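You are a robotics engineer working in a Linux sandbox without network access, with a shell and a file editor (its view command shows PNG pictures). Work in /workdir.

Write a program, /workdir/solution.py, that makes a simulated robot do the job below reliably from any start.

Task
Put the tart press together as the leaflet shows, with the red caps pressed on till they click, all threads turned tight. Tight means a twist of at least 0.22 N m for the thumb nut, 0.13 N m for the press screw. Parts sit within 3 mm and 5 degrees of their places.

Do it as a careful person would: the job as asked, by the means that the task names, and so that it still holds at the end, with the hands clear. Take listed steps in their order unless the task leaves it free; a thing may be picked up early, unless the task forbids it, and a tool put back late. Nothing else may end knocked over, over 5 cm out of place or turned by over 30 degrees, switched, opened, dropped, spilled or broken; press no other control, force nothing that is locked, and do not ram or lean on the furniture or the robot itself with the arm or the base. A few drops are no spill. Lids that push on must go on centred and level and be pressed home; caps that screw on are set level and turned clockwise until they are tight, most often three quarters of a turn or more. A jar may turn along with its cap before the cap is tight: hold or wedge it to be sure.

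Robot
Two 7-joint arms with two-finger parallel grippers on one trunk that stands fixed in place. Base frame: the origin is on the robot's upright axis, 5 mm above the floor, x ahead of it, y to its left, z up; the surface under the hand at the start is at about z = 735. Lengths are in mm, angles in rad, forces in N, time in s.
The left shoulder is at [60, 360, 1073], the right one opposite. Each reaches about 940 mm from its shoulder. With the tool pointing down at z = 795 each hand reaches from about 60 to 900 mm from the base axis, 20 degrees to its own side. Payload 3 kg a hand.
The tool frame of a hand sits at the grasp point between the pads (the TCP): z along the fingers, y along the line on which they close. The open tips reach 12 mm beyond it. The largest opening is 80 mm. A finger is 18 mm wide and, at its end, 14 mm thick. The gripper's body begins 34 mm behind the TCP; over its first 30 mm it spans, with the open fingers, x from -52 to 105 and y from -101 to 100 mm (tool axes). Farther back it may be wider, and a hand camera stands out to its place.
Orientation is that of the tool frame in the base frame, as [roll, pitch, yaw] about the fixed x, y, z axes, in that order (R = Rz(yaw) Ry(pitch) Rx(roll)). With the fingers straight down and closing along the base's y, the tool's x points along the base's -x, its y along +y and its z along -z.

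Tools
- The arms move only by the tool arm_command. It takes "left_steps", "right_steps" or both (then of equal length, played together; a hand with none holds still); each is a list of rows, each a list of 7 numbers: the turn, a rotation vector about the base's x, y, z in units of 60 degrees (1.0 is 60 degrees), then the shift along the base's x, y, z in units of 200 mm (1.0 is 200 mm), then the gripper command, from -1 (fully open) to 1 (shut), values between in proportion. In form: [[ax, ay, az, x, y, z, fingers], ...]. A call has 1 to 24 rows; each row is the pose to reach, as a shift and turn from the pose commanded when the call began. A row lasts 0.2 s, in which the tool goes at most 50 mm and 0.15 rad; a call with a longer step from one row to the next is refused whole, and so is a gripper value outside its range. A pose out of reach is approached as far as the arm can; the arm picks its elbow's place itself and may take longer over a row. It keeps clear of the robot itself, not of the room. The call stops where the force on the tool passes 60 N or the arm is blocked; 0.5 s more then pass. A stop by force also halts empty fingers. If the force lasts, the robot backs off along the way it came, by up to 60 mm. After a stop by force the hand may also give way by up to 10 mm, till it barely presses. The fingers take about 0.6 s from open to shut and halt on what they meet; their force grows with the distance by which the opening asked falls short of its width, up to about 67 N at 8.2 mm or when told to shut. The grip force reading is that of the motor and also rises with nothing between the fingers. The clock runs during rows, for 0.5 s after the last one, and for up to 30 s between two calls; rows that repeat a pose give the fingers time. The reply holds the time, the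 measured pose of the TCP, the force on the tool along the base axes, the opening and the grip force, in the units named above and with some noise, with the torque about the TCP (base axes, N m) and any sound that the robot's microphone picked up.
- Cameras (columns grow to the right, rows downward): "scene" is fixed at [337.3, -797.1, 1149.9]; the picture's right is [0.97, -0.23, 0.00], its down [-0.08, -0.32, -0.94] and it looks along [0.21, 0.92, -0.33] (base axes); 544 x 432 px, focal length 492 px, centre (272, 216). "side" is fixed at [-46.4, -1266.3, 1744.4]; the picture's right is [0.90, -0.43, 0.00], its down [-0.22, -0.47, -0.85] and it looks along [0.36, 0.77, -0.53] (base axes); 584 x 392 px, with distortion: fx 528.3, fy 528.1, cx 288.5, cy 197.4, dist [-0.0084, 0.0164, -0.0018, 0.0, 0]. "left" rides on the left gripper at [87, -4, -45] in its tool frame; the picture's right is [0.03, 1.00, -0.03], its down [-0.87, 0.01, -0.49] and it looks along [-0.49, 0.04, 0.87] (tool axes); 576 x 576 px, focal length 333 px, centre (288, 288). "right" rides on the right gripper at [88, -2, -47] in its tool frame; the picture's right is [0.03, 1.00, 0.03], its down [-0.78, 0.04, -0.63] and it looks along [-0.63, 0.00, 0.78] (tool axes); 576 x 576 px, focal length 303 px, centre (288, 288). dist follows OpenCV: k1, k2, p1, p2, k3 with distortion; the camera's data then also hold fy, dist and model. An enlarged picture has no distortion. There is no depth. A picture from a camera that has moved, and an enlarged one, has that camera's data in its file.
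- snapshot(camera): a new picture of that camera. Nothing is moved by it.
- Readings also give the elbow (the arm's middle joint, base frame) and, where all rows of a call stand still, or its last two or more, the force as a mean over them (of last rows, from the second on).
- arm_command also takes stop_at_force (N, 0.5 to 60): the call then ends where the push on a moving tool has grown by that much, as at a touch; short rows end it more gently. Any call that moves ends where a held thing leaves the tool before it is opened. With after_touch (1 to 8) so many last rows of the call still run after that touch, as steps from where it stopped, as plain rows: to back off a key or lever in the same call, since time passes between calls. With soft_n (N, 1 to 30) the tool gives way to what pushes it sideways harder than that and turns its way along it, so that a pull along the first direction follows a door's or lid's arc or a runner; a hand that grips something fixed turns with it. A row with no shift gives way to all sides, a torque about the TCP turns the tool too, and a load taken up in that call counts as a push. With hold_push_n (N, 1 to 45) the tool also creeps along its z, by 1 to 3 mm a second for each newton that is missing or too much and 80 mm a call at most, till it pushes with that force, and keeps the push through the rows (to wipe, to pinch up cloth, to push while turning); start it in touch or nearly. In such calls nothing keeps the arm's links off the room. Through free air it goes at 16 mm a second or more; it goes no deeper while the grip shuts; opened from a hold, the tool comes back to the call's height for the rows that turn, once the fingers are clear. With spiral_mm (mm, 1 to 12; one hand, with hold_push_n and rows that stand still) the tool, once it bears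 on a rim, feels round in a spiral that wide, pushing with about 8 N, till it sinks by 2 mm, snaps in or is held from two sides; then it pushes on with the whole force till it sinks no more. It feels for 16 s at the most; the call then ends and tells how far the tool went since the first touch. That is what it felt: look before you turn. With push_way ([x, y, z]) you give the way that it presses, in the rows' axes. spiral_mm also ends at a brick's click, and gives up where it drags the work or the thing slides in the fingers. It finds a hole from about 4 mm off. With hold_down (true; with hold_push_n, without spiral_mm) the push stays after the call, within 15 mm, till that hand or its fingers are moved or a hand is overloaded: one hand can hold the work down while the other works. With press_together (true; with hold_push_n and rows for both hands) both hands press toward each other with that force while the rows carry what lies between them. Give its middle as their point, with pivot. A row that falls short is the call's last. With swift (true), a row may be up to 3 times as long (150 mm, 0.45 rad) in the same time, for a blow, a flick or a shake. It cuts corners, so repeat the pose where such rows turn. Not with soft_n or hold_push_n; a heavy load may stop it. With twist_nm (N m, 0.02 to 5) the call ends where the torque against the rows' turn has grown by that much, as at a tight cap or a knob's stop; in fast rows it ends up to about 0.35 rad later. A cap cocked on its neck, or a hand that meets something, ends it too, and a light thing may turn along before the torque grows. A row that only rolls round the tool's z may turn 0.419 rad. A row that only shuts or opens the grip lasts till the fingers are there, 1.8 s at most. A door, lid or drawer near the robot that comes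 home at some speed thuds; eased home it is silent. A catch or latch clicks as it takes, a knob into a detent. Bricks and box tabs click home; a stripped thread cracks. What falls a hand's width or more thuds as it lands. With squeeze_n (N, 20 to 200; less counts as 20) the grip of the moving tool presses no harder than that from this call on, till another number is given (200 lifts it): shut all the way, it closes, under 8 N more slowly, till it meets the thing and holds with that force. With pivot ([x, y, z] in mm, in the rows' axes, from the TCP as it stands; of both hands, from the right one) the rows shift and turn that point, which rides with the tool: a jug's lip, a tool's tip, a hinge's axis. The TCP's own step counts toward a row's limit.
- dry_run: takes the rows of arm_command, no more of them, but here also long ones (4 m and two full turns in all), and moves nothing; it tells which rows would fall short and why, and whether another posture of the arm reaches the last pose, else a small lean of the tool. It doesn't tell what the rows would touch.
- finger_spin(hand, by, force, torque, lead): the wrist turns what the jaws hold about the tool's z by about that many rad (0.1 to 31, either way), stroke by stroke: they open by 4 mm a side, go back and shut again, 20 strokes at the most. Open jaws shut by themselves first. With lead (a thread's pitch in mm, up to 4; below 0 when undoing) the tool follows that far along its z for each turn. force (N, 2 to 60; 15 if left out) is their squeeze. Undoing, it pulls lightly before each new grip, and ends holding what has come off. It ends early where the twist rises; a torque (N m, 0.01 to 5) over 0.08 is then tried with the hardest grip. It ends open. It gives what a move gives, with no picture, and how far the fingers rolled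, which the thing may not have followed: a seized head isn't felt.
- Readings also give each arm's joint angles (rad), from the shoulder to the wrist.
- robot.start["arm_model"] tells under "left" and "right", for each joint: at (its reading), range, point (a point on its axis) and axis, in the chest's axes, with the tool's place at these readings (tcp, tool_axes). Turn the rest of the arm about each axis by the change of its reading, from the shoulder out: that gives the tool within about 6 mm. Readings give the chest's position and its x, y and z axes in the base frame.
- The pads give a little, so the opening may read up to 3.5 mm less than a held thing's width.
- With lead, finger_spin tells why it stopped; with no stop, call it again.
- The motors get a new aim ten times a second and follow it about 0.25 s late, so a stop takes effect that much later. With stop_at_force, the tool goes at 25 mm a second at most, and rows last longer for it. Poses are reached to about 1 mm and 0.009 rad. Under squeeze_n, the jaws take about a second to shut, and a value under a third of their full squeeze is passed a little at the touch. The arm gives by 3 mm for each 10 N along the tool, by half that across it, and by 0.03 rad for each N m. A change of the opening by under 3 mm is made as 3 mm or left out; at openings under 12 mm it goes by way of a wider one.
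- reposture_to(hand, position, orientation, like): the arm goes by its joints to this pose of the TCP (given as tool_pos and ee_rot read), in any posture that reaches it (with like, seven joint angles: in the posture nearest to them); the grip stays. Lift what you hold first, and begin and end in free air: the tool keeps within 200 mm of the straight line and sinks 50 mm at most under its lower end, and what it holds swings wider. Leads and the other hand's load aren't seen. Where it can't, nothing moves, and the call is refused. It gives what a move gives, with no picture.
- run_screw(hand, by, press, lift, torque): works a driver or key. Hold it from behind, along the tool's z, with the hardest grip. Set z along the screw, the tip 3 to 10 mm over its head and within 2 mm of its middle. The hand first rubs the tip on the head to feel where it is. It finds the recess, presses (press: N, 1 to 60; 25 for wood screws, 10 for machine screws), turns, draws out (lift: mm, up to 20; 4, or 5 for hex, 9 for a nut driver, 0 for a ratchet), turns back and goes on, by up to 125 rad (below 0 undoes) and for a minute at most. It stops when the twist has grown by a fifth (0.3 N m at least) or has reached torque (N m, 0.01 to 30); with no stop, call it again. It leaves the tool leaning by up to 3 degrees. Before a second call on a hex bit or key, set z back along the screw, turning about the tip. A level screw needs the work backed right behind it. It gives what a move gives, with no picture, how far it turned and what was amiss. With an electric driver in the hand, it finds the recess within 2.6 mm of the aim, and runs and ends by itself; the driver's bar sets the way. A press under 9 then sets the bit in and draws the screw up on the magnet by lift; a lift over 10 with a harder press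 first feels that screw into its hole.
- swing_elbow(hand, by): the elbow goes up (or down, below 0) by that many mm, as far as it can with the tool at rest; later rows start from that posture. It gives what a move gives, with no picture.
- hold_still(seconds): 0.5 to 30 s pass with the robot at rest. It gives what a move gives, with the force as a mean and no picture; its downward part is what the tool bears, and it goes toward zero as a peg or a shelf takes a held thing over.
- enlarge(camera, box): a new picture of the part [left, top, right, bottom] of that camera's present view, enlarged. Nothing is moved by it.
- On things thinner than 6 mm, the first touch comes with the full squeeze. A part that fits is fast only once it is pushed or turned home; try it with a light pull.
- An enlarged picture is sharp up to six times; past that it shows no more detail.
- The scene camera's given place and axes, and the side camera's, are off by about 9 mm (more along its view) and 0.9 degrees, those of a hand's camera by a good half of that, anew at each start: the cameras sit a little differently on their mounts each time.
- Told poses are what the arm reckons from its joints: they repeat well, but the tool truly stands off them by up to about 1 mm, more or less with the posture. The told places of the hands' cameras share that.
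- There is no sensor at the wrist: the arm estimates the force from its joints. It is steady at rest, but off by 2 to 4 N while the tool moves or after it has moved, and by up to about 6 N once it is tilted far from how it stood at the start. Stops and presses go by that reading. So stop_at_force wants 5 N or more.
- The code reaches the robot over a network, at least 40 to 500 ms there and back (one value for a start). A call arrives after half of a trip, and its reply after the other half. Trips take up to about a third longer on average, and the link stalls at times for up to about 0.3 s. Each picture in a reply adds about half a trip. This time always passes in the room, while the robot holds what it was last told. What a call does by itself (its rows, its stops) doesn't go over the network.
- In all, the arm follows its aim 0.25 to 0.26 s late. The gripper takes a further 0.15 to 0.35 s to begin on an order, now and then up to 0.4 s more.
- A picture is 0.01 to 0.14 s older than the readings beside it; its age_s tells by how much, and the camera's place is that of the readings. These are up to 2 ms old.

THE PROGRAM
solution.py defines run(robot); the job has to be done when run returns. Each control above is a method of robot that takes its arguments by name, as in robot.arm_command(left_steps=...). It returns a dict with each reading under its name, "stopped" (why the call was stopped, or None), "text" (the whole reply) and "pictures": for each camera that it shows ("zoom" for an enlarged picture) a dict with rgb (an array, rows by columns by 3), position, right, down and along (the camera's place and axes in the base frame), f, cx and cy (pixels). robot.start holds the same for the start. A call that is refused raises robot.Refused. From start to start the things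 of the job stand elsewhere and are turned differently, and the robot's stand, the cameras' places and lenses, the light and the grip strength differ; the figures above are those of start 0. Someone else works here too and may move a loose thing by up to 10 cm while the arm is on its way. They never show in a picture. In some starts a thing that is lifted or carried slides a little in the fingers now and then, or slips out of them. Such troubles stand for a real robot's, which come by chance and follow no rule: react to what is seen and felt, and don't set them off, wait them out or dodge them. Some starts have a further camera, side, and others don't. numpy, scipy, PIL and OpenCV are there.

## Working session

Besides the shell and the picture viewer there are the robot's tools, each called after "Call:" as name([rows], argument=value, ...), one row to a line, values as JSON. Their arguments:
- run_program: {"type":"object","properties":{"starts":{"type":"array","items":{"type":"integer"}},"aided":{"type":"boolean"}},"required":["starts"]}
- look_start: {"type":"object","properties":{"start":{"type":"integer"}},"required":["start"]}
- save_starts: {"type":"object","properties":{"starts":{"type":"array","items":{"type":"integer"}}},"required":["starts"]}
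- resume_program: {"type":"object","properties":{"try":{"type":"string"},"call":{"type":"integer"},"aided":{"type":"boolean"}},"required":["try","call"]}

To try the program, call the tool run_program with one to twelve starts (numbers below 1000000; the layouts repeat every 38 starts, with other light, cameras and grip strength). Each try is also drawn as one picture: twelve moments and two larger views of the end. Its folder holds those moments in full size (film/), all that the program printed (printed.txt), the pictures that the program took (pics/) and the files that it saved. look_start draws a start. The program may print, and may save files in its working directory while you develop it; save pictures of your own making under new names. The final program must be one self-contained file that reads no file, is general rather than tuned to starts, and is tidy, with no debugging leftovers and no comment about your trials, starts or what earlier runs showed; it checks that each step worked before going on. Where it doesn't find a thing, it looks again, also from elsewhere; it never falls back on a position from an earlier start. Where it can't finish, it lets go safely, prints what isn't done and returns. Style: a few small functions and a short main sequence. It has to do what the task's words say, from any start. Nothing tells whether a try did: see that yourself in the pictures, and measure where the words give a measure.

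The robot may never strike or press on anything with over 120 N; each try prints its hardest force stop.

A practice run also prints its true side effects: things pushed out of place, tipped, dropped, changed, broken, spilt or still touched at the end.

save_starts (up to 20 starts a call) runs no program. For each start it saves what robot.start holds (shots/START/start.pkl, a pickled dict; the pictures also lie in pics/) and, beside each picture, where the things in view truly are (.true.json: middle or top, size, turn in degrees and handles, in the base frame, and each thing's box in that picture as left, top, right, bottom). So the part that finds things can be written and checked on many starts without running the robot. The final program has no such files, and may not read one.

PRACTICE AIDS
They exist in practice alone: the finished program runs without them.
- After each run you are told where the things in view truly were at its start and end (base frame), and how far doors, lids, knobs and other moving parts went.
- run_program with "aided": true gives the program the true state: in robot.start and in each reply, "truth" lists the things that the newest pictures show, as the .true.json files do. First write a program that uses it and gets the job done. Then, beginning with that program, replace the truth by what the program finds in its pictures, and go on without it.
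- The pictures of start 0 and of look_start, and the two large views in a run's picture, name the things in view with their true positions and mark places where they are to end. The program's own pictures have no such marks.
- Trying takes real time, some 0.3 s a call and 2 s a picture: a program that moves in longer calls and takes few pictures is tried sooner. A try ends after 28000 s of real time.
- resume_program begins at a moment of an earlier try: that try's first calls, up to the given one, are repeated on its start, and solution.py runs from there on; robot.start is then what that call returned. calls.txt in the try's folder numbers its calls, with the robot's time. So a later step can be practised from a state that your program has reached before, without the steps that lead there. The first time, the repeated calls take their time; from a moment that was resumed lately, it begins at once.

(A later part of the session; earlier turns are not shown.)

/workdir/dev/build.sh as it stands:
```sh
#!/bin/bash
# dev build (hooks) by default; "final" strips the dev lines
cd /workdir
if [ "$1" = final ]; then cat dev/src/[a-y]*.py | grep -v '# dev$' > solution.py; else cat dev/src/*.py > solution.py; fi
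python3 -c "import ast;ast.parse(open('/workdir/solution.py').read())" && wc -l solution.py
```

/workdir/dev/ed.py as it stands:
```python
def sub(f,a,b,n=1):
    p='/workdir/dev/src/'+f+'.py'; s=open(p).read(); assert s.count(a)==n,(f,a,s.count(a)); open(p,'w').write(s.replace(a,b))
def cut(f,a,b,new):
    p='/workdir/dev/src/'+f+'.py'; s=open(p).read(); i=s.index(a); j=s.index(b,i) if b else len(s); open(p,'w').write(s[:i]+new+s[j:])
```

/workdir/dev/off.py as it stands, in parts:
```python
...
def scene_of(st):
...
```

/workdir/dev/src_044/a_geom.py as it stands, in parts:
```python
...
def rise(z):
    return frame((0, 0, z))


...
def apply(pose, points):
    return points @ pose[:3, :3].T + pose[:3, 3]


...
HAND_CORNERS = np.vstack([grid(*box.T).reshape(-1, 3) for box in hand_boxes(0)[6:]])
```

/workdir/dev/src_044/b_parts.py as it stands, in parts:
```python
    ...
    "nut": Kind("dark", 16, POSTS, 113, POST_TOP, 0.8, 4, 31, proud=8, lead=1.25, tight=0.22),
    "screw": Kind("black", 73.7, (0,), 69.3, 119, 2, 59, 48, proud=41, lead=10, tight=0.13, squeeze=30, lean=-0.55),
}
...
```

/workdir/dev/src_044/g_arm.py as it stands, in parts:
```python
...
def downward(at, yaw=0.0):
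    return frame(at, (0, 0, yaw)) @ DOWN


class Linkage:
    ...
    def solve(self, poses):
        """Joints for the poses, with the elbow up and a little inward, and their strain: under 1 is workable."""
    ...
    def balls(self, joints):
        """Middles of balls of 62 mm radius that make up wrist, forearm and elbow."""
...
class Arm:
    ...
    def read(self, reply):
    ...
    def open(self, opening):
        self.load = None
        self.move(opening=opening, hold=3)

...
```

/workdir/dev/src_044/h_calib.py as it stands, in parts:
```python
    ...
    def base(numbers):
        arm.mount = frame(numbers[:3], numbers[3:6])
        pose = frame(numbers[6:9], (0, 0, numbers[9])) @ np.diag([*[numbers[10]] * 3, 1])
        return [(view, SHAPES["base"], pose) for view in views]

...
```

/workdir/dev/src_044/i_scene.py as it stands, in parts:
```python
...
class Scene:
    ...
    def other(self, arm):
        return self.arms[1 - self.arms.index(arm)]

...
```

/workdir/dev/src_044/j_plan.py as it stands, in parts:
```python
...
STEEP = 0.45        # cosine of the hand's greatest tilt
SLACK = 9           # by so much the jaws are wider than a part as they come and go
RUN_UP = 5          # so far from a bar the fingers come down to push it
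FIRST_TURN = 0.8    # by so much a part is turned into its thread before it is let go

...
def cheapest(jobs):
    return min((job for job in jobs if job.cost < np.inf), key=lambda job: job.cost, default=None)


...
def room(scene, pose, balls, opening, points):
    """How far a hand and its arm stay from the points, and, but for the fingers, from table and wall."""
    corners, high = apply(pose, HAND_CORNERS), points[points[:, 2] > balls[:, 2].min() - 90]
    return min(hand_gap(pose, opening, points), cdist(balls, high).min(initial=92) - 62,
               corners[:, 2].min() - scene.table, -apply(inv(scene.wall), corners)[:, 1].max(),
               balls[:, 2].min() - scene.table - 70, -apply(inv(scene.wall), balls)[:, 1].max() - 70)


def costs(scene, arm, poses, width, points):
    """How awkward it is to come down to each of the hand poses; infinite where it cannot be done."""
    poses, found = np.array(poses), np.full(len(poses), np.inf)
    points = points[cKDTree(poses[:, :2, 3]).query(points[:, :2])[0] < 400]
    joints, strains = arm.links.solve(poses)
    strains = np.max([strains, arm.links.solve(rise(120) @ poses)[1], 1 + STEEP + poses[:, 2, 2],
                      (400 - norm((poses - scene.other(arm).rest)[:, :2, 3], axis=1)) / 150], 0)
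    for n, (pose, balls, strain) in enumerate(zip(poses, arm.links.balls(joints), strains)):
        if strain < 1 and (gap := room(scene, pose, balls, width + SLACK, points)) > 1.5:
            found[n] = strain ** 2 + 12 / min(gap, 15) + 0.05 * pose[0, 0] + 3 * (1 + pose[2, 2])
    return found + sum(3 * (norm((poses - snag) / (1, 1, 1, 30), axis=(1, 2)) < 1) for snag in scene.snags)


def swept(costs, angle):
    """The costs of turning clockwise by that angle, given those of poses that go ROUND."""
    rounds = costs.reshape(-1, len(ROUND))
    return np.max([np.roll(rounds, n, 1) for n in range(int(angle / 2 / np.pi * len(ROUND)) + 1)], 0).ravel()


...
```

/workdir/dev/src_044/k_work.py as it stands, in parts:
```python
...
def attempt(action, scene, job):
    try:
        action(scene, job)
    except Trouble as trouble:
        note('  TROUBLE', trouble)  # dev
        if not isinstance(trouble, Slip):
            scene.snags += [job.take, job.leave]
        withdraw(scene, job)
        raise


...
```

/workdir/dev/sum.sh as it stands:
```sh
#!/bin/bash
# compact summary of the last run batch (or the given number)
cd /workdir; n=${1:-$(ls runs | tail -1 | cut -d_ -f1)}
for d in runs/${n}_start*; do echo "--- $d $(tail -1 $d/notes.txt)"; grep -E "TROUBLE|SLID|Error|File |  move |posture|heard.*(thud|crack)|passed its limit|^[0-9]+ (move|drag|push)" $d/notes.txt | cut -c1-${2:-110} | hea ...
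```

```bash
cd /workdir; rm dev/exp.py; cut -c1-150 runs/045_start65/notes.txt | sed 's/\.00//g'
```

```text
3  left [573 -204 963] [0.65 0.13 -0.75] j [1.09 0.67] tcp 257 ball 183 ve: it found no way there; nothing moved
4  left [573 -204 903] [0.65 0.13 -0.75] j [1.10 0.77] tcp 257 ball 189 ok
7 far left [573 -204 963] [0.65 0.13 -0.75] j [1.09 0.67] tcp 367 ball 310 ok
10 264 right [578 76 965] [0 0 -1] j [0.83 0.50] tcp 342 ball 277 ok
12 157 left [556 -84 965] [0.38 0.72 -0.58] j [1.12 0.75] tcp 322 ball 151 ok
14 214 right [615 172 965] [0 0 -1] j [0.92 0.86] tcp 309 ball 221 ok
16 168 left [559 -155 965] [-0.12 0.32 -0.94] j [0.97 0.98] tcp 273 ball 170 ok
18 229 right [380 21 965] [-0.74 -0.35 -0.58] j [0.89 0.55] tcp 311 ball 243 ok
20 259 left [593 -89 965] [-0 -0 -1] j [0.84 0.56] tcp 343 ball 271 ok
22 230 right [667 158 965] [0.34 -0.03 -0.94] j [0.91 0.81] tcp 360 ball 231 ok
24 188 left [339 -46 965] [-0.48 0.43 -0.76] j [1.02 0.39] tcp 285 ball 201 ok
26 261 right [554 110 965] [-0.34 0.02 -0.94] j [0.84 0.70] tcp 300 ball 271 ok
28 248 left [533 -119 965] [-0.33 -0.09 -0.94] j [0.86 0.62] tcp 279 ball 261 ok
30 258 right [616 146 965] [0.63 -0.15 -0.76] j [0.98 0.62] tcp 323 ball 239 ok
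32 242 left [594 -103 965] [0.72 0.37 -0.58] j [1.03 0.57] tcp 334 ball 244 ok
34 233 right [650 112 965] [0.09 -0.33 -0.94] j [0.90 0.97] tcp 372 ball 231 ok
36 234 left [463 -85 965] [0.78 0.23 -0.58] j [1.11 0.28] tcp 270 ball 262 ok
38 104 right [505 114 965] [0.28 -0.76 -0.58] j [1.20 0.83] tcp 266 ball 100 ve: it found no way there; nothing moved
40    far right [505 114 965] [0.28 -0.76 -0.58] j [1.20 0.83] tcp 375 ball 184 ok
43 215 left [515 -61 965] [-0.32 0.41 -0.85] j [0.92 0.71] tcp 316 ball 220 ok
45 224 right [640 165 965] [0.44 0.47 -0.76] j [0.95 0.65] tcp 334 ball 229 ok
47 210 left [434 -2 965] [0.15 0.80 -0.58] j [1.12 0.46] tcp 339 ball 207 ok
49 251 right [635 133 965] [0 0 -1] j [0.86 0.80] tcp 346 ball 258 ok
51 243 left [657 -4 965] [0.16 0.80 -0.58] j [0.93 0.99] tcp 448 ball 240 ok
53 240 right [615 159 965] [0.52 -0.07 -0.85] j [0.97 0.63] tcp 316 ball 226 ok
55 219 left [431 -69 965] [-0.05 0.34 -0.94] j [1.01 0.35] tcp 273 ball 221 ok
57 221 right [674 161 965] [0.30 -0.16 -0.94] j [0.92 0.95] tcp 366 ball 219 ok
59 125 left [596 -236 965] [0.30 0.16 -0.94] j [1.06 0.99] tcp 264 ball 122 ve: it found no way there; nothing moved
61    far left [596 -236 965] [0.30 0.16 -0.94] j [1.06 0.99] tcp 378 ball 235 ok
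64 258 right [658 141 965] [0 0 -1] j [0.84 0.93] tcp 361 ball 266 ok
66 111 left [366 -68 965] [-0.27 0.77 -0.58] j [1.18 0.68] tcp 263 ball 113 ve: it found no way there; nothing moved
68    far left [366 -68 965] [-0.27 0.77 -0.58] j [1.18 0.68] tcp 343 ball 185 ok
71 218 right [605 153 965] [0.76 -0.30 -0.58] j [1.07 0.67] tcp 311 ball 213 ok
73 243 left [596 -113 965] [-0 0 -1] j [0.87 0.62] tcp 328 ball 253 ok
75 250 right [550 34 965] [-0.41 -0.50 -0.76] j [0.87 0.92] tcp 357 ball 252 ok
77 213 left [685 -232 965] [0.39 -0.51 -0.76] j [0.96 0.91] tcp 349 ball 219 ok
79 240 right [653 139 965] [0.59 -0.25 -0.76] j [0.97 0.74] tcp 358 ball 226 ok
81 246 left [349 -75 965] [-0.31 -0.14 -0.94] j [0.93 0.11] tcp 256 ball 284 ok
83 245 right [590 203 965] [0.75 0.31 -0.58] j [0.94 0.62] tcp 272 ball 287 ok
85 174 left [552 -145 965] [0.49 0.42 -0.76] j [1.11 0.65] tcp 274 ball 164 ok
87 220 right [507 31 965] [0.18 -0.62 -0.76] j [1.02 0.49] tcp 338 ball 213 ok
89 214 left [665 -128 965] [0.37 0.37 -0.85] j [0.96 0.91] tcp 375 ball 208 ok
91 262 right [523 100 965] [-0.17 0.30 -0.94] j [0.82 0.40] tcp 288 ball 285 ok
93 259 left [599 -192 965] [0.09 -0.64 -0.76] j [0.92 0.63] tcp 285 ball 256 ok
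95 231 right [543 104 965] [-0 -0 -1] j [0.89 0.47] tcp 298 ball 246 ok
97 236 left [524 -93 965] [-0 0 -1] j [0.88 0.41] tcp 295 ball 252 ok
99 171 right [537 117 965] [0.38 -0.52 -0.76] j [1.10 0.63] tcp 284 ball 164 ok
101 226 left [585 -129 965] [-0 -0 -1] j [0.90 0.64] tcp 309 ball 236 ok
103 240 right [509 87 965] [0 0 -1] j [0.88 0.37] tcp 290 ball 256 ok
105 223 left [485 -105 965] [-0 -0 -1] j [0.93 0.36] tcp 263 ball 241 ok
106 == end sim 348.70 real 165.72
```

```bash
cd /workdir; cat > dev/t16.py <<'E'
exec(open('/workdir/dev/off.py').read())
S=[scene_of(st) for st in range(28)]
for at in ((350,330,1100),(280,330,1100),(270,350,1100),(250,390,1100),(280,340,1130)):
    arm=S[0].arms[0]; P=downward(at); J,s=arm.links.solve([P]); B=arm.links.balls(J)[0]
    g=[min(-apply(inv(sc.wall), apply(P,HAND_CORNERS))[:, 1].max(),-apply(inv(sc.wall), B)[:, 1].max() - 70) for sc in S]
    print(at,J[0],s,B[-2:].round(),np.sort(g)[:4])
print([sc.base.at[:2].round().tolist() for sc in S])
E
OMP_NUM_THREADS=1 python3 dev/t16.py; grep -n "SURVEY" -A12 dev/src/h_calib.py | head -30
```

```text
(350, 330, 1100) [-0.22 -0.9   0.27  2.73  0.22  1.3  -0.11] [0.] [[-126.  241. 1320.]
 [-131.  348. 1343.]] [83.21 90.26 91.02 96.83]
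(280, 330, 1100) [-0.39 -1.25  0.38  2.84  0.36  1.53 -0.28] [0.38] [[-171.  178. 1225.]
 [-198.  277. 1264.]] [88.16 89.5  98.01 98.9 ]
(270, 350, 1100) [-0.53 -1.33  0.4   2.86  0.39  1.59 -0.42] [0.5] [[-151.  141. 1203.]
 [-194.  233. 1244.]] [67.87 70.48 78.7  79.1 ]
(250, 390, 1100) [-0.84 -1.45  0.43  2.87  0.43  1.69 -0.73] [0.7] [[ -82.   75. 1164.]
 [-152.  145. 1210.]] [27.28 32.44 38.31 41.  ]
(280, 340, 1130) [-0.5  -1.26  0.38  2.76  0.36  1.61 -0.37] [0.38] [[-148.  152. 1224.]
 [-187.  247. 1263.]] [78.16 79.54 88.06 88.9 ]
[[592.0, 24.0], [561.0, 19.0], [610.0, 38.0], [614.0, 42.0], [575.0, 192.0], [624.0, 13.0], [621.0, -12.0], [602.0, -7.0], [575.0, -48.0], [613.0, -18.0], [589.0, 39.0], [657.0, 116.0], [580.0, -55.0], [568.0, -19.0], [597.0, 16.0], [554.0, 13.0], [582.0, 65.0], [591.0, 78.0], [580.0, -35.0], [590.0, 52.0], [623.0, 84.0], [615.0, -21.0], [614.0, -4.0], [561.0, -17.0], [589.0, -6.0], [606.0, 61.0], [683.0, -4.0], [601.0, 83.0]]
2:SURVEY = [(560, 300, 0), (760, 300, 0), (740, 50, 0), (600, 50, -1.57), (560, 50, 0), (360, 50, 0), (360, 320, 0)]
3-
4-
5-def look_from(arm, poses):
6-    for pose in poses:
7-        with suppress(Trouble):
8-            arm.swing(pose)
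9-        arm.open(80)
10-        yield arm.look()
11-
12-
13-def survey(arm, shift=0):
14:    return list(look_from(arm, [downward((x - abs(shift) / 2, y * arm.sign + shift, 1080), yaw * arm.sign) for x, y, yaw in SURVEY]))
15-
16-
17-def find_base(views):
18-    edges = EdgeMap(views, 740, (380, -350), (850, 450))
19-    return max((match for scale in (0.94, 0.99) for foot in range(0, 37, 6) for match in
20-                edges.matches(SHAPES["base"].scaled(scale), 7 * scale, foot, 1, np.arange(0, np.pi, 0.06), 3)),
21-               key=lambda match: match[1])[0]
22-
23-
24-def calibrate(arm, views):
25-    """Set the arm's camera mount from its open pads and the base. Returns the base's x, y, z, yaw and scale."""
26-    def base(numbers):
```

View /workdir/start0/pics/000_side.png

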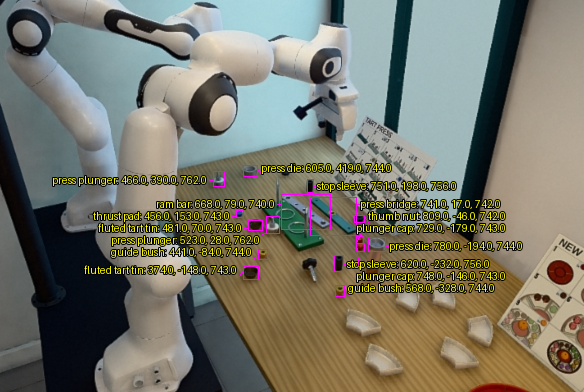

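```bash
cd /workdir; cat > /tmp/e.py <<'E'
exec(open('dev/ed.py').read())
sub('b_parts','proud=41','proud=45',1)
cut('j_plan','    joints, strains = arm.links.solve(poses)\n','def swept','''    joints, strains = arm.links.solve(poses)
    balls, parked = arm.links.balls(joints), scene.other(arm).rest[:2, 3]
    apart = np.minimum(norm(poses[:, :2, 3] - parked, axis=1), norm(balls[..., :2] - parked, axis=2).min(1) + 50)
    strains = np.max([strains, arm.links.solve(rise(120) @ poses)[1], 1 + STEEP + poses[:, 2, 2], (400 - apart) / 150], 0)
    for n, (pose, strain) in enumerate(zip(poses, strains)):
        if strain < 1 and (gap := room(scene, pose, balls[n], width + SLACK, points)) > 1.5:
            found[n] = strain ** 2 + 12 / min(gap, 15) + 0.05 * pose[0, 0] + 3 * (1 + pose[2, 2])
    snags = sum(norm((poses - snag) / (1, 1, 1, 30), axis=(1, 2)) < 1 for snag in scene.snags)
    return np.where(snags < 3, found + 3 * snags, np.inf)


''')
sub('k_work','            scene.snags += [job.take, job.leave]\n','            scene.snags.append(job.take if job.part in scene.loose else job.leave)\n',1)
E
python3 /tmp/e.py; cat dev/ed.py; grep -n "def costs" -A22 dev/src/j_plan.py | cut -c1-100; cat dev/tplan.py
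```

```text
def sub(f,a,b,n=1):
    p='/workdir/dev/src/'+f+'.py'; s=open(p).read(); assert s.count(a)==n,(f,a,s.count(a)); open(p,'w').write(s.replace(a,b))
def cut(f,a,b,new):
    p='/workdir/dev/src/'+f+'.py'; s=open(p).read(); i=s.index(a); j=s.index(b,i) if b else len(s); open(p,'w').write(s[:i]+new+s[j:])
48:def costs(scene, arm, poses, width, points):
49-    """How awkward it is to come down to each of the hand poses; infinite where it cannot be done
50-    poses, found = np.array(poses), np.full(len(poses), np.inf)
51-    points = points[cKDTree(poses[:, :2, 3]).query(points[:, :2])[0] < 400]
52-    joints, strains = arm.links.solve(poses)
53-    balls, parked = arm.links.balls(joints), scene.other(arm).rest[:2, 3]
54-    apart = np.minimum(norm(poses[:, :2, 3] - parked, axis=1), norm(balls[..., :2] - parked, axis
55-    strains = np.max([strains, arm.links.solve(rise(120) @ poses)[1], 1 + STEEP + poses[:, 2, 2],
56-    for n, (pose, strain) in enumerate(zip(poses, strains)):
57-        if strain < 1 and (gap := room(scene, pose, balls[n], width + SLACK, points)) > 1.5:
58-            found[n] = strain ** 2 + 12 / min(gap, 15) + 0.05 * pose[0, 0] + 3 * (1 + pose[2, 2])
59-    snags = sum(norm((poses - snag) / (1, 1, 1, 30), axis=(1, 2)) < 1 for snag in scene.snags)
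60-    return np.where(snags < 3, found + 3 * snags, np.inf)
61-
62-
63-def swept(costs, angle):
64-    """The costs of turning clockwise by that angle, given those of poses that go ROUND."""
65-    rounds = costs.reshape(-1, len(ROUND))
66-    return np.max([np.roll(rounds, n, 1) for n in range(int(angle / 2 / np.pi * len(ROUND)) + 1)]
67-
68-
69-def grip_at(tips, lean, offset):
70-    """The hand's pose with its fingertips at that height; a lean above zero raises the camera.""
exec(open('/workdir/dev/off.py').read())
def note(*a): pass
for a in sys.argv[1:]:
    sc=scene_of(int(a)) if a.isdigit() else restore(a); t0=time.time()
    out=[f'{a}:']
    for name in KINDS:
        for k in range(8):
            if not sc.free_seats(name): break
            try: j=next_job(sc,name)
            except Trouble as e: j=None
            if j is None or k==7:
                out.append(f'{name}:NONE'); part=[p for p in sc.loose if p.name==name][0]; j=Job('mount',0,None,part,0,None,sc.base.pose,None)
            if j.action=='mount':
                x=min(sc.free_seats(name),key=lambda x:norm((sc.seat(name,x)-j.leave)[:2,3]))
                if j.cost>7.5: out.append(f'{name}:c{j.cost:.0f}')
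                sc.loose.remove(j.part); sc.placed.append(Thing(name,sc.shapes[name],inv(sc.base.pose)@sc.seat(name,x)))
            else:
                g=inv(j.part.pose)@j.take
                out.append(f"{j.part.name[:3]}{'' if j.part.name==name else '!'}:{j.action}{norm((j.leave-j.take)[:3,3]):.0f}("+(f'{g[0,3]:.0f},' if j.part.shape.boxes else '')+f"{np.arccos(-j.take[2,2].clip(-1,1)):.1f},c{j.cost:.0f})")
                j.part.pose=j.place
    print(' '.join(out),f'{time.time()-t0:.0f}s',flush=True)
```

```bash
cd /workdir; cat > /tmp/e.py <<'E'
exec(open('dev/ed.py').read())
sub('j_plan','''    snags = sum(norm((poses - snag) / (1, 1, 1, 30), axis=(1, 2)) < 1 for snag in scene.snags)
    return np.where(snags < 3, found + 3 * snags, np.inf)
''','''    return found + 4 * sum(norm((poses - snag) / (1, 1, 1, 30), axis=(1, 2)) < 1 for snag in scene.snags) ** 3
''')
sub('j_plan','if job.cost < np.inf)','if job.cost < HOPELESS)')
sub('j_plan','''FIRST_TURN = 0.8 ''','''HOPELESS = 100      # the cost of a job that has gone wrong three times
FIRST_TURN = 0.8 ''')
E
python3 /tmp/e.py; dev/build.sh; cp -r dev/src dev/src_046; (OMP_NUM_THREADS=1 nice python3 dev/tplan.py runs/044_start27/s710.pkl 27 26 8 12 18 21 4 3 24 > /tmp/tplan.txt 2>&1 &) ; (OMP_NUM_THREADS=1 nice python3 dev/tplan.py 0 1 2 5 6 7 9 11 > /tmp/tplan2.txt 2>&1 &) ; sleep 330; cat /tmp/tplan.txt /tmp/tplan2.txt
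```

```text
1833 solution.py
runs/044_start27/s710.pkl: scr:move261(0.1,c8) 10s
27: tin:move454(0.1,c6) bri:move319(2,0.2,c7) nut:move291(0.0,c5) scr:move260(0.1,c8) 63s
26: ram:push31(112,0.4,c9) cap:move609(0.6,c8) bri:push15(-159,0.3,c40) bri:push32(-157,0.3,c17) bri:drag102(-104,0.2,c8) nut:move246(0.4,c6) scr:move439(0.3,c8) 78s
8: die:move176(0.2,c8) ram:push135(143,0.2,c14) bus:move441(0.2,c6) bri:push180(-143,0.2,c10) nut:move272(0.2,c6) scr:move244(0.5,c10) 115s
0: tin:move155(0.2,c6) plu:move350(0.2,c6) ram:drag98(111,0.3,c10) nut:move353(0.2,c6) scr:move240(0.0,c8) 70s
1: ram bar:c9 cap:move312(0.2,c6) nut:move261(0.2,c6) scr:move475(0.3,c9) 35s
2: tin:move567(0.4,c8) bri:drag81(88,0.2,c7) 41s
5: sle:move630(0.2,c6) ram bar:c8 cap:move297(0.2,c6) pad:move150(0.2,c6) bri:drag57(-112,0.6,c14) 58s
6: die:move335(0.2,c8) ram:push47(112,0.2,c8) scr:move563(0.0,c8) 50s
7: bri:drag60(66,0.2,c7) nut:move190(0.2,c5) scr:move537(0.3,c9) 48s
```

```bash
cd /workdir; sleep 200; cat /tmp/tplan.txt /tmp/tplan2.txt | grep -c . ; grep NONE /tmp/tplan*.txt; pkill -f tplan.py; ls dev/exp.py
```

```text
15
ls: cannot access 'dev/exp.py': No such file or directory
```

Call:
run_program(starts=[65,52,51,53,54], aided=true)

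```text
start 65: the program ran to its end; ended at 2223 s after 1017 calls; force stops 0; side effects: none; picture: runs/046_start65/film.png
truly, at the start (base frame, mm): press die middle [755.0, 462.0, 742.0], turned 51.0 degrees; fluted tart tin middle [848.0, -236.0, 741.0], turned 21.0 degrees; press plunger middle [609.0, -92.0, 761.0], turned -165.0 degrees; stop sleeve middle [658.0, -334.0, 754.0], turned -172.0 degrees; guide bush middle [433.0, 126.0, 743.0], turned 177.0 degrees; press die middle [578.0, 301.0, 742.0], turned -79.0 degrees; fluted tart tin middle [366.0, 38.0, 741.0], turned 112.0 degrees; press plunger middle [750.0, 359.0, 761.0], turned -83.0 degrees; stop sleeve middle [467.0, 167.0, 754.0], turned -162.0 degrees; guide bush middle [785.0, -211.0, 743.0], turned 42.0 degrees; ram bar middle [708.0, 138.0, 739.0], turned -98.0 degrees; thrust pad middle [477.0, 258.0, 741.0], turned -45.0 degrees; press bridge middle [779.0, -6.0, 741.0], turned 100.0 degrees; plunger cap middle [432.0, -90.0, 741.0], turned 46.0 degrees; thumb nut middle [715.0, -140.0, 741.0], turned 166.0 degrees; plunger cap middle [650.0, 510.0, 741.0], turned 116.0 degrees
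truly, at the end (base frame, mm): press die middle [596.0, 128.0, 761.0], turned -29.0 degrees; fluted tart tin middle [596.0, 128.0, 766.0], turned -89.0 degrees; press plunger middle [596.0, 128.0, 788.0], turned 177.0 degrees; stop sleeve middle [609.0, -15.0, 773.0], turned -174.0 degrees; guide bush middle [591.0, 182.0, 805.0], turned 177.0 degrees; press die middle [605.0, 38.0, 761.0], turned 11.0 degrees; fluted tart tin middle [604.0, 39.0, 766.0], turned 167.0 degrees; press plunger middle [604.0, 38.0, 788.0], turned -18.0 degrees; stop sleeve middle [592.0, 181.0, 773.0], turned -159.0 degrees; guide bush middle [609.0, -15.0, 805.0], turned 42.0 degrees; ram bar middle [600.0, 83.0, 800.0], turned 95.0 degrees; thrust pad middle [600.0, 84.0, 806.0], turned -95.0 degrees; press bridge middle [601.0, 84.0, 853.0], turned -85.0 degrees; plunger cap middle [596.0, 128.0, 815.0], turned -6.0 degrees; thumb nut middle [609.0, -15.0, 864.0], turned 161.0 degrees; plunger cap middle [605.0, 38.0, 815.0], turned 176.0 degrees
Looking again: the plunger slipped out of the fingers.
Looking again: the nut is not where it was.
The tart press is put together.

start 52: the program ran to its end; ended at 2026 s after 934 calls; force stops 0; side effects: none; picture: runs/046_start52/film.png
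truly, at the start (base frame, mm): press die middle [583.0, -219.0, 757.0], turned 11.0 degrees; fluted tart tin middle [411.0, -171.0, 756.0], turned -20.0 degrees; press plunger middle [744.0, 211.0, 777.0], turned 173.0 degrees; stop sleeve middle [464.0, -378.0, 769.0], turned -137.0 degrees; guide bush middle [708.0, -196.0, 758.0], turned 139.0 degrees; press die middle [740.0, -271.0, 757.0], turned 155.0 degrees; fluted tart tin middle [463.0, 14.0, 756.0], turned 108.0 degrees; press plunger middle [835.0, 287.0, 777.0], turned -106.0 degrees; stop sleeve middle [469.0, -134.0, 769.0], turned -122.0 degrees; guide bush middle [644.0, 297.0, 758.0], turned 145.0 degrees; ram bar middle [778.0, -12.0, 753.0], turned -91.0 degrees; thrust pad middle [515.0, 84.0, 756.0], turned 120.0 degrees; press bridge middle [709.0, 9.0, 755.0], turned -83.0 degrees; plunger cap middle [381.0, -225.0, 756.0], turned -65.0 degrees; thumb nut middle [667.0, -254.0, 755.0], turned -90.0 degrees; plunger cap middle [496.0, 200.0, 756.0], turned -160.0 degrees
truly, at the end (base frame, mm): press die middle [592.0, -32.0, 777.0], turned 84.0 degrees; fluted tart tin middle [602.0, 64.0, 782.0], turned -96.0 degrees; press plunger middle [592.0, -32.0, 805.0], turned -134.0 degrees; stop sleeve middle [608.0, 121.0, 789.0], turned -140.0 degrees; guide bush middle [586.0, -88.0, 823.0], turned 136.0 degrees; press die middle [602.0, 65.0, 777.0], turned 89.0 degrees; fluted tart tin middle [592.0, -32.0, 782.0], turned 161.0 degrees; press plunger middle [603.0, 64.0, 805.0], turned -172.0 degrees; stop sleeve middle [586.0, -88.0, 789.0], turned -117.0 degrees; guide bush middle [608.0, 120.0, 823.0], turned 143.0 degrees; ram bar middle [597.0, 16.0, 818.0], turned -96.0 degrees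; thrust pad middle [597.0, 16.0, 825.0], turned 163.0 degrees; press bridge middle [597.0, 17.0, 875.0], turned -96.0 degrees; plunger cap middle [603.0, 64.0, 833.0], turned -176.0 degrees; thumb nut middle [586.0, -88.0, 887.0], turned 103.0 degrees; plunger cap middle [592.0, -32.0, 833.0], turned -102.0 degrees
The tart press is put together.

start 51: the program ran to its end; ended at 2472 s after 1053 calls; force stops 0; side effects: none; picture: runs/046_start51/film.png
truly, at the start (base frame, mm): press die middle [517.0, -344.0, 750.0], turned -175.0 degrees; fluted tart tin middle [406.0, -237.0, 750.0], turned -63.0 degrees; press plunger middle [736.0, -384.0, 770.0], turned 104.0 degrees; stop sleeve middle [559.0, 181.0, 763.0], turned 110.0 degrees; guide bush middle [716.0, 149.0, 751.0], turned 38.0 degrees; press die middle [749.0, -249.0, 750.0], turned 85.0 degrees; fluted tart tin middle [453.0, -446.0, 750.0], turned 2.0 degrees; press plunger middle [371.0, -175.0, 770.0], turned 114.0 degrees; stop sleeve middle [597.0, 403.0, 763.0], turned 130.0 degrees; guide bush middle [653.0, 265.0, 751.0], turned -1.0 degrees; ram bar middle [761.0, -14.0, 747.0], turned -92.0 degrees; thrust pad middle [396.0, 53.0, 750.0], turned 77.0 degrees; press bridge middle [687.0, -6.0, 749.0], turned 84.0 degrees; plunger cap middle [468.0, -369.0, 750.0], turned 43.0 degrees; thumb nut middle [455.0, 327.0, 749.0], turned -164.0 degrees; plunger cap middle [399.0, -64.0, 750.0], turned 162.0 degrees
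truly, at the end (base frame, mm): press die middle [573.0, 29.0, 770.0], turned 120.0 degrees; fluted tart tin middle [565.0, -66.0, 776.0], turned 2.0 degrees; press plunger middle [565.0, -66.0, 799.0], turned 157.0 degrees; stop sleeve middle [559.0, -122.0, 783.0], turned 133.0 degrees; guide bush middle [578.0, 85.0, 816.0], turned -10.0 degrees; press die middle [565.0, -65.0, 770.0], turned 150.0 degrees; fluted tart tin middle [573.0, 29.0, 775.0], turned -55.0 degrees; press plunger middle [573.0, 28.0, 799.0], turned 52.0 degrees; stop sleeve middle [577.0, 85.0, 783.0], turned 136.0 degrees; guide bush middle [559.0, -122.0, 816.0], turned -1.0 degrees; ram bar middle [569.0, -18.0, 811.0], turned -95.0 degrees; thrust pad middle [568.0, -18.0, 818.0], turned 123.0 degrees; press bridge middle [568.0, -19.0, 867.0], turned 85.0 degrees; plunger cap middle [573.0, 28.0, 826.0], turned -76.0 degrees; thumb nut middle [577.0, 85.0, 879.0], turned 21.0 degrees; plunger cap middle [565.0, -66.0, 826.0], turned -149.0 degrees
Looking again: the bush is not between the fingers.
The tart press is put together.

start 53: the program ran to its end; ended at 2273 s after 821 calls; force stops 0; side effects: none; picture: runs/046_start53/film.png
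truly, at the start (base frame, mm): press die middle [493.0, -189.0, 748.0], turned -43.0 degrees; fluted tart tin middle [712.0, -258.0, 747.0], turned 132.0 degrees; press plunger middle [631.0, -230.0, 767.0], turned 111.0 degrees; stop sleeve middle [573.0, 333.0, 760.0], turned 86.0 degrees; guide bush middle [767.0, -72.0, 749.0], turned -82.0 degrees; press die middle [455.0, 223.0, 748.0], turned 122.0 degrees; fluted tart tin middle [704.0, 255.0, 747.0], turned 75.0 degrees; press plunger middle [747.0, 362.0, 767.0], turned -108.0 degrees; stop sleeve middle [763.0, 6.0, 760.0], turned 19.0 degrees; guide bush middle [746.0, -143.0, 749.0], turned 17.0 degrees; ram bar middle [443.0, -8.0, 744.0], turned 94.0 degrees; thrust pad middle [713.0, 140.0, 747.0], turned -175.0 degrees; press bridge middle [650.0, -48.0, 746.0], turned 96.0 degrees; plunger cap middle [558.0, 218.0, 747.0], turned -66.0 degrees; thumb nut middle [586.0, -289.0, 746.0], turned 108.0 degrees; plunger cap middle [796.0, -287.0, 747.0], turned -80.0 degrees
truly, at the end (base frame, mm): press die middle [557.0, -34.0, 767.0], turned 16.0 degrees; fluted tart tin middle [556.0, -34.0, 773.0], turned -175.0 degrees; press plunger middle [557.0, -34.0, 796.0], turned -145.0 degrees; stop sleeve middle [546.0, 118.0, 780.0], turned 89.0 degrees; guide bush middle [561.0, -90.0, 814.0], turned -82.0 degrees; press die middle [551.0, 61.0, 767.0], turned 66.0 degrees; fluted tart tin middle [550.0, 61.0, 773.0], turned 20.0 degrees; press plunger middle [550.0, 61.0, 796.0], turned -163.0 degrees; stop sleeve middle [561.0, -90.0, 780.0], turned 12.0 degrees; guide bush middle [546.0, 117.0, 814.0], turned 15.0 degrees; ram bar middle [553.0, 13.0, 809.0], turned -86.0 degrees; thrust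 pad middle [553.0, 14.0, 816.0], turned 140.0 degrees; press bridge middle [554.0, 13.0, 865.0], turned 94.0 degrees; plunger cap middle [550.0, 61.0, 824.0], turned -57.0 degrees; thumb nut middle [561.0, -91.0, 877.0], turned -49.0 degrees; plunger cap middle [557.0, -34.0, 824.0], turned -5.0 degrees
The tart press is put together.

start 54: the program ran to its end; ended at 2213 s after 857 calls; force stops 0; side effects: none; picture: runs/046_start54/film.png
truly, at the start (base frame, mm): press die middle [388.0, -18.0, 750.0], turned 19.0 degrees; fluted tart tin middle [586.0, -232.0, 749.0], turned -92.0 degrees; press plunger middle [786.0, 444.0, 768.0], turned -158.0 degrees; stop sleeve middle [625.0, -93.0, 762.0], turned -103.0 degrees; guide bush middle [624.0, 366.0, 751.0], turned -155.0 degrees; press die middle [410.0, 97.0, 750.0], turned 92.0 degrees; fluted tart tin middle [499.0, -170.0, 749.0], turned -119.0 degrees; press plunger middle [530.0, -365.0, 768.0], turned -89.0 degrees; stop sleeve middle [770.0, 337.0, 762.0], turned 3.0 degrees; guide bush middle [446.0, -113.0, 751.0], turned -12.0 degrees; ram bar middle [765.0, 106.0, 746.0], turned 97.0 degrees; thrust pad middle [480.0, 411.0, 749.0], turned -134.0 degrees; press bridge middle [688.0, 101.0, 748.0], turned 99.0 degrees; plunger cap middle [807.0, -231.0, 749.0], turned -53.0 degrees; thumb nut middle [443.0, 187.0, 748.0], turned 99.0 degrees; plunger cap middle [747.0, -163.0, 749.0], turned -38.0 degrees
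truly, at the end (base frame, mm): press die middle [578.0, 110.0, 768.0], turned -36.0 degrees; fluted tart tin middle [578.0, 110.0, 774.0], turned 173.0 degrees; press plunger middle [578.0, 110.0, 796.0], turned 148.0 degrees; stop sleeve middle [591.0, -34.0, 781.0], turned 171.0 degrees; guide bush middle [591.0, -33.0, 812.0], turned -155.0 degrees; press die middle [586.0, 20.0, 768.0], turned 157.0 degrees; fluted tart tin middle [586.0, 20.0, 774.0], turned -54.0 degrees; press plunger middle [586.0, 20.0, 796.0], turned -24.0 degrees; stop sleeve middle [574.0, 163.0, 781.0], turned 3.0 degrees; guide bush middle [574.0, 163.0, 812.0], turned -13.0 degrees; ram bar middle [582.0, 64.0, 807.0], turned -85.0 degrees; thrust pad middle [582.0, 65.0, 814.0], turned 176.0 degrees; press bridge middle [582.0, 65.0, 861.0], turned 95.0 degrees; plunger cap middle [578.0, 110.0, 823.0], turned -148.0 degrees; thumb nut middle [574.0, 163.0, 872.0], turned 2.0 degrees; plunger cap middle [586.0, 20.0, 822.0], turned -68.0 degrees
Looking again: the screw is not where it was.
The tart press is put together.
```

```bash
cd /workdir; dev/sum.sh 046 130 10; grep -B8 -A8 "not between" runs/046_start51/notes.txt | grep -v travel | cut -c1-140; grep -h "twist" runs/046_start*/notes.txt | grep -v "spin stop\|\* " | cut -c1-120 | head -40
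```

```text
--- runs/046_start51 1053 == end sim 2472.00 real 2157.39
108 move tin right 13.73 [406.48 -237.30 740.89] [-0.97 0.17 0.16] [581.10 -280.00 766.08] [-0.99 0.00 0.16]
164 move tin right 13.72 [452.51 -445.59 740.89] [-0.97 0.17 0.16] [581.10 -280.00 766.08] [-0.99 0.00 0.16]
233   held plunger [0.52 0.19 3.53] [0.35 12.13 -0.01] 0.20 0.61 SLID
242 move plunger right 13.67 [371.00 -175.24 740.89] [-0.99 -0.00 0.16] [541.10 -280.00 775.43] [-0.99 -0.00 0.16]
274   posture [0.04 -0.04 0.12 2.40 0.01 0.79 1.72] ([[ 0.15 -0.04  0.01  2.4   0.    0.78  1.74]] [0.60])
347 push ram bar right 8.99 [761.09 -14.32 740.89] [-0.98 0.04 -0.20] [777.41 -15.03 755.44] [-0.98 0.04 -0.20]
448   TROUBLE the bush is not between the fingers
518   posture [0.16 0.11 0.07 2.21 -0.01 0.83 0.23] ([[ 0.26  0.11 -0.03  2.21  0.    0.82  0.23]] [0.00])
606 move cap right 6.77 [467.65 -369.17 740.89] [-0.97 0.17 0.16] [461.10 40.00 756.74] [-0.99 0.00 0.16]
636   posture [0.53 0.03 0.14 2.32 -0.00 0.80 -2.46] ([[ 0.68  0.03 -0.01  2.31  0.    0.8  -2.47]] [0.00])
--- runs/046_start52 934 == end sim 2026.40 real 1877.00
130 move tin right 5.46 [410.14 -171.12 746.19] [-0.97 -0.17 0.16] [421.10 0.00 771.57] [-0.99 -0.00 0.16]
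320 push ram bar right 11.49 [777.34 -12.34 746.19] [-0.98 0.02 -0.20] [776.70 34.04 760.74] [-0.98 0.02 -0.20]
510 move cap right 5.50 [381.14 -225.59 746.19] [-0.63 -0.74 0.23] [461.63 -0.00 761.99] [-0.97 0.00 0.23]
536   posture [0.62 0.09 0.11 2.22 -0.01 0.83 0.74] ([[ 0.76  0.09 -0.03  2.22  0.    0.83  0.73]] [0.00])
616 push bridge left 7.07 [708.04 8.47 746.19] [0.97 0.12 -0.20] [706.50 8.28 760.74] [0.97 0.12 -0.20]
743    move right [0.16 0.24 -0.10] [1.59 -0.16 -197.34] [0.10 2.50 -1.70]
750    move right [0.13 0.14 -0.11] [1.59 -0.12 -148.34] [-0.50 0.90 -0.40]
756 move nut left 5.45 [464.23 285.65 746.19] [-0.99 -0.00 0.16] [461.10 0.00 762.09] [-0.99 -0.00 0.16]
830    move left [-0.02 0.42 0.26] [-0.59 0.07 -250.51] [0.80 -0.90 -0.90]
837    move left [-0.28 0.32 0.39] [-1.59 0.16 -197.51] [0.50 -0.10 -1.60]
311   down sleeve [1.00 0.00] [1.69 0.28 7.30] [-0.10 2.30 -1.60]
314   down sleeve [0.50 0.87] [1.69 0.38 0.50] [2.30 1.00 -1.40]
680   down bridge [1.00 0.00] [0.63 -1.66 19.42] [0.70 -1.50 -2.30]
683   down bridge [0.50 0.87] [0.73 0.34 20.52] [-0.20 -1.40 -3.20]
--- runs/046_start53 821 == end sim 2273.10 real 2050.67
251 push ram bar left 6.37 [443.17 -8.14 738.44] [-1.00 -0.07 0.00] [445.97 -7.94 752.44] [-1.00 -0.07 0.00]
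491 drag bridge right 7.39 [649.92 -48.22 738.44] [0.11 -0.99 0.00] [721.44 -153.62 752.42] [0.11 -0.99 0.00]
611    move left [0.37 0.38 0.80] [-3.59 0.08 -44.98] [0.30 2.80 -1.10]
639    move left [0.09 0.28 0.06] [-3.87 -1.43 -307.98] [-0.20 2.30 1.00]
643   posture [0.38 0.12 0.08 2.21 -0.01 0.82 0.89] ([[ 0.5   0.12 -0.04  2.21  0.01  0.82  0.88]] [0.00])
645 move nut right 6.09 [585.44 -289.74 738.44] [0.33 -0.91 0.23] [418.84 1.16 754.20] [0.69 -0.69 0.23]
675   posture [0.68 0.03 0.10 2.32 -0.00 0.80 -2.35] ([[ 0.79  0.02 -0.01  2.33  0.    0.79 -2.36]] [0.00])
722    move left [0.28 0.53 -0.13] [0.14 -2.04 -268.34] [0.70 0.50 0.70]
736    move left [-0.43 0.69 -0.00] [1.90 1.73 -319.35] [0.20 1.00 -0.60]
802    move right [-0.30 0.15 -0.04] [1.10 3.90 -253.08] [-1.10 0.50 -1.20]
558   down bridge [1.00 0.00] [0.80 0.34 18.74] [-1.30 2.10 0.30]
561   down bridge [0.50 0.87] [0.50 1.54 -0.76] [-0.10 0.10 -0.50]
--- runs/046_start54 857 == end sim 2212.70 real 1998.45
254 push ram bar left 6.76 [764.98 106.11 740.56] [-0.99 -0.13 -0.00] [781.76 108.28 754.56] [-0.99 -0.13 -0.00]
492 push bridge left 6.32 [688.01 101.94 740.56] [0.97 0.15 -0.20] [702.29 104.22 755.11] [0.97 0.15 -0.20]
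606    move right [-0.18 -0.08 0.04] [-0.23 2.03 -174.88] [1.50 1.10 -0.70]
627    move right [-0.10 -0.20 0.34] [2.08 4.83 -195.89] [1.10 0.80 -1.20]
685    move left [0.06 -0.25 0.40] [-0.88 -1.90 -293.45] [-3.60 1.30 2.20]
692    move left [0.35 0.06 0.10] [0.97 -4.21 -307.45] [-2.00 0.90 0.10]
698 move screw right 8.22 [696.18 -50.55 745.48] [0.41 -0.91 -0.01] [413.36 -0.00 773.18] [-1.00 -0.00 -0.01]
705   TROUBLE the screw is not where it was
838    move right [0.45 0.37 -0.05] [0.89 1.89 -306.37] [0.10 2.00 -0.70]
845    move right [-0.19 0.39 0.45] [-3.82 -1.55 -246.37] [0.50 2.00 -0.40]
--- runs/046_start65 1017 == end sim 2223.10 real 1963.46
99   held die [-0.89 0.08 5.23] [0.04 -9.65 0.00] 0.11 0.69 SLID
130 move tin right 5.64 [847.92 -236.45 731.43] [-0.98 -0.17 -0.08] [459.61 0.39 756.09] [-0.70 0.70 -0.08]
160   posture [0.62 0.11 0.11 2.23 -0.02 0.79 -2.40] ([[ 0.77  0.11 -0.03  2.23  0.01  0.8  -2.41]] [0.00])
221    * reposture_to {'heard': 'thud', 'stopped (left hand)': 'the held thing left the tool; the commanded pose is now the measur
221    move left [-188.74 -116.42 1.11] [-1.73 8.97 -173.65] [-0.10 -0.30 -0.20]
221   TROUBLE the plunger slipped out of the fingers
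283   posture [0.46 0.16 0.06 2.17 -0.01 0.81 -2.62] ([[ 0.56  0.16 -0.05  2.16  0.01  0.82 -2.63]] [0.00])
599 push bridge left 7.37 [780.65 -6.72 731.43] [-0.99 0.13 0.00] [751.30 107.81 745.43] [-0.99 0.13 0.00]
645   held bridge [0.18 -0.09 3.95] [0.10 5.95 -1.89] 0.45 0.81 SLID
702    move right [0.16 0.11 0.20] [-3.56 0.56 -311.94] [-0.40 0.00 1.10]
441   base [0.20 0.32 -0.21] 0.58 0.72
441   seated bush [-0.02 -0.04 0.60] [-2.81 1.20] 0.81
441 == keep bush sim 831.70 real 729.20
441 mount bush left 4.82 [652.90 264.86 740.89] [-1.00 -0.00 0.00] [559.66 -120.78 850.88] [-1.00 -0.00 0.00]
445   loose bush [0.48 0.60 -0.05] 0.86
448   held bush [0.21 0.00 0.37] [-0.02 -0.63 -0.00] 0.05 0.08 
448   TROUBLE the bush is not between the fingers
465 inspected bush 1.32 [662.22 279.93 10.95] 83.89 0.08 
812   twist 0 0.32 [-0.48 -0.14 -0.04] [-0.70 1.90 -2.00] None
819   twist 1 0.08 [0.02 0.00 -0.02] [0.30 0.20 -1.40] stopped in row 8 (right hand): the torque grew by 
826   twist 2 0.00 [-0.46 -0.19 -0.02] [2.00 3.10 -2.20] stopped in row 3 (right hand): the torque grew by 
906   twist 0 0.32 [-0.04 0.20 0.00] [1.30 0.40 -1.30] None
913   twist 0 0.30 [0.75 -0.21 0.85] [-0.30 -2.70 1.20] None
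920   twist 1 0.02 [0.75 0.25 0.08] [1.00 -1.00 0.20] stopped in row 4 (left hand): the torque grew by t
927   twist 2 0.16 [-0.12 0.26 -0.28] [1.30 -1.70 -0.30] stopped in row 14 (left hand): the torque grew by 
1034   twist 1 0.05 [0.27 0.41 0.00] [2.20 -1.90 -0.20] stopped in row 6 (left hand): the torque grew by t
1041   twist 2 0.05 [0.10 0.23 0.04] [-0.50 -1.10 -0.70] stopped in row 6 (left hand): the torque grew by t
743   twist 1 0.12 [-0.60 -0.24 -0.25] [0.10 2.50 -1.70] stopped in row 11 (right hand): the torque grew by
750   twist 2 0.17 [-0.34 -0.21 -0.15] [-0.50 0.90 -0.40] stopped in row 14 (right hand): the torque grew by
830   twist 1 0.07 [0.51 0.19 0.19] [0.80 -0.90 -0.90] stopped in row 7 (left hand): the torque grew by t
837   twist 2 0.12 [-0.39 0.35 -0.20] [0.50 -0.10 -1.60] stopped in row 10 (left hand): the torque grew by 
915   twist 1 0.01 [0.26 -0.27 0.15] [-1.00 -0.40 -3.00] stopped in row 4 (right hand): the torque grew by 
922   twist 2 0.05 [-0.02 -0.38 0.22] [-2.10 1.10 -1.10] stopped in row 7 (right hand): the torque grew by 
611   twist 1 0.28 [0.01 -0.02 0.14] [0.30 2.80 -1.10] stopped in row 21 (left hand): the torque grew by 
618   twist 1 0.31 [-0.13 0.42 0.47] [-0.60 1.20 0.30] None
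625   twist 1 0.31 [0.07 -0.07 0.29] [1.10 2.70 0.30] None
632   twist 1 0.32 [0.09 0.17 0.22] [3.90 3.10 -0.40] None
639   twist 2 0.01 [-0.32 0.33 -0.15] [-0.20 2.30 1.00] stopped in row 3 (left hand): the torque grew by t
722   twist 1 0.05 [-0.18 0.40 0.03] [0.70 0.50 0.70] stopped in row 6 (left hand): the torque grew by t
729   twist 1 0.31 [0.13 -0.13 0.45] [-1.20 -0.30 -0.30] None
736   twist 2 0.00 [0.07 0.07 0.21] [0.20 1.00 -0.60] stopped in row 3 (left hand): the torque grew by t
802   twist 1 0.07 [-0.09 0.00 0.13] [-1.10 0.50 -1.20] stopped in row 8 (right hand): the torque grew by 
809   twist 2 0.05 [-0.02 -0.11 0.12] [-1.00 -1.60 -0.70] stopped in row 5 (right hand): the torque grew by 
592   twist 0 0.31 [-0.13 0.33 -0.07] [4.70 0.50 -0.60] None
599   twist 0 0.31 [0.13 0.14 0.41] [1.00 0.60 -1.00] None
606   twist 1 0.15 [-0.40 0.06 0.05] [1.50 1.10 -0.70] stopped in row 11 (right hand): the torque grew by
613   twist 1 0.31 [-0.26 0.25 -0.02] [1.30 0.80 -1.40] None
620   twist 1 0.32 [0.26 0.09 -0.04] [0.40 -0.10 -0.60] None
627   twist 2 0.12 [-0.07 0.08 -0.20] [1.10 0.80 -1.20] stopped in row 10 (right hand): the torque grew by
677   twist 0 0.32 [-0.17 -0.23 -0.03] [-2.40 0.60 0.50] None
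685   twist 1 0.03 [-0.02 -0.20 -0.03] [-3.60 1.30 2.20] stopped in row 4 (left hand): the torque grew by t
692   twist 2 0.01 [-0.24 -0.21 -0.03] [-2.00 0.90 0.10] stopped in row 4 (left hand): the torque grew by t
838   twist 1 0.01 [0.14 0.15 -0.04] [0.10 2.00 -0.70] stopped in row 4 (right hand): the torque grew by 
845   twist 2 0.07 [-0.15 0.25 -0.06] [0.50 2.00 -0.40] stopped in row 8 (right hand): the torque grew by 
695   twist 0 0.32 [-0.11 0.13 0.02] [-2.30 0.10 1.10] None
702   twist 1 0.01 [0.80 0.21 0.04] [-0.40 0.00 1.10] stopped in row 3 (right hand): the torque grew by 
709   twist 2 -0.00 [-0.66 0.06 -0.18] [0.20 1.10 1.50] stopped in row 3 (right hand): the torque grew by 
913   twist 0 0.32 [0.11 0.08 0.07] [1.80 1.90 -0.10] None
```

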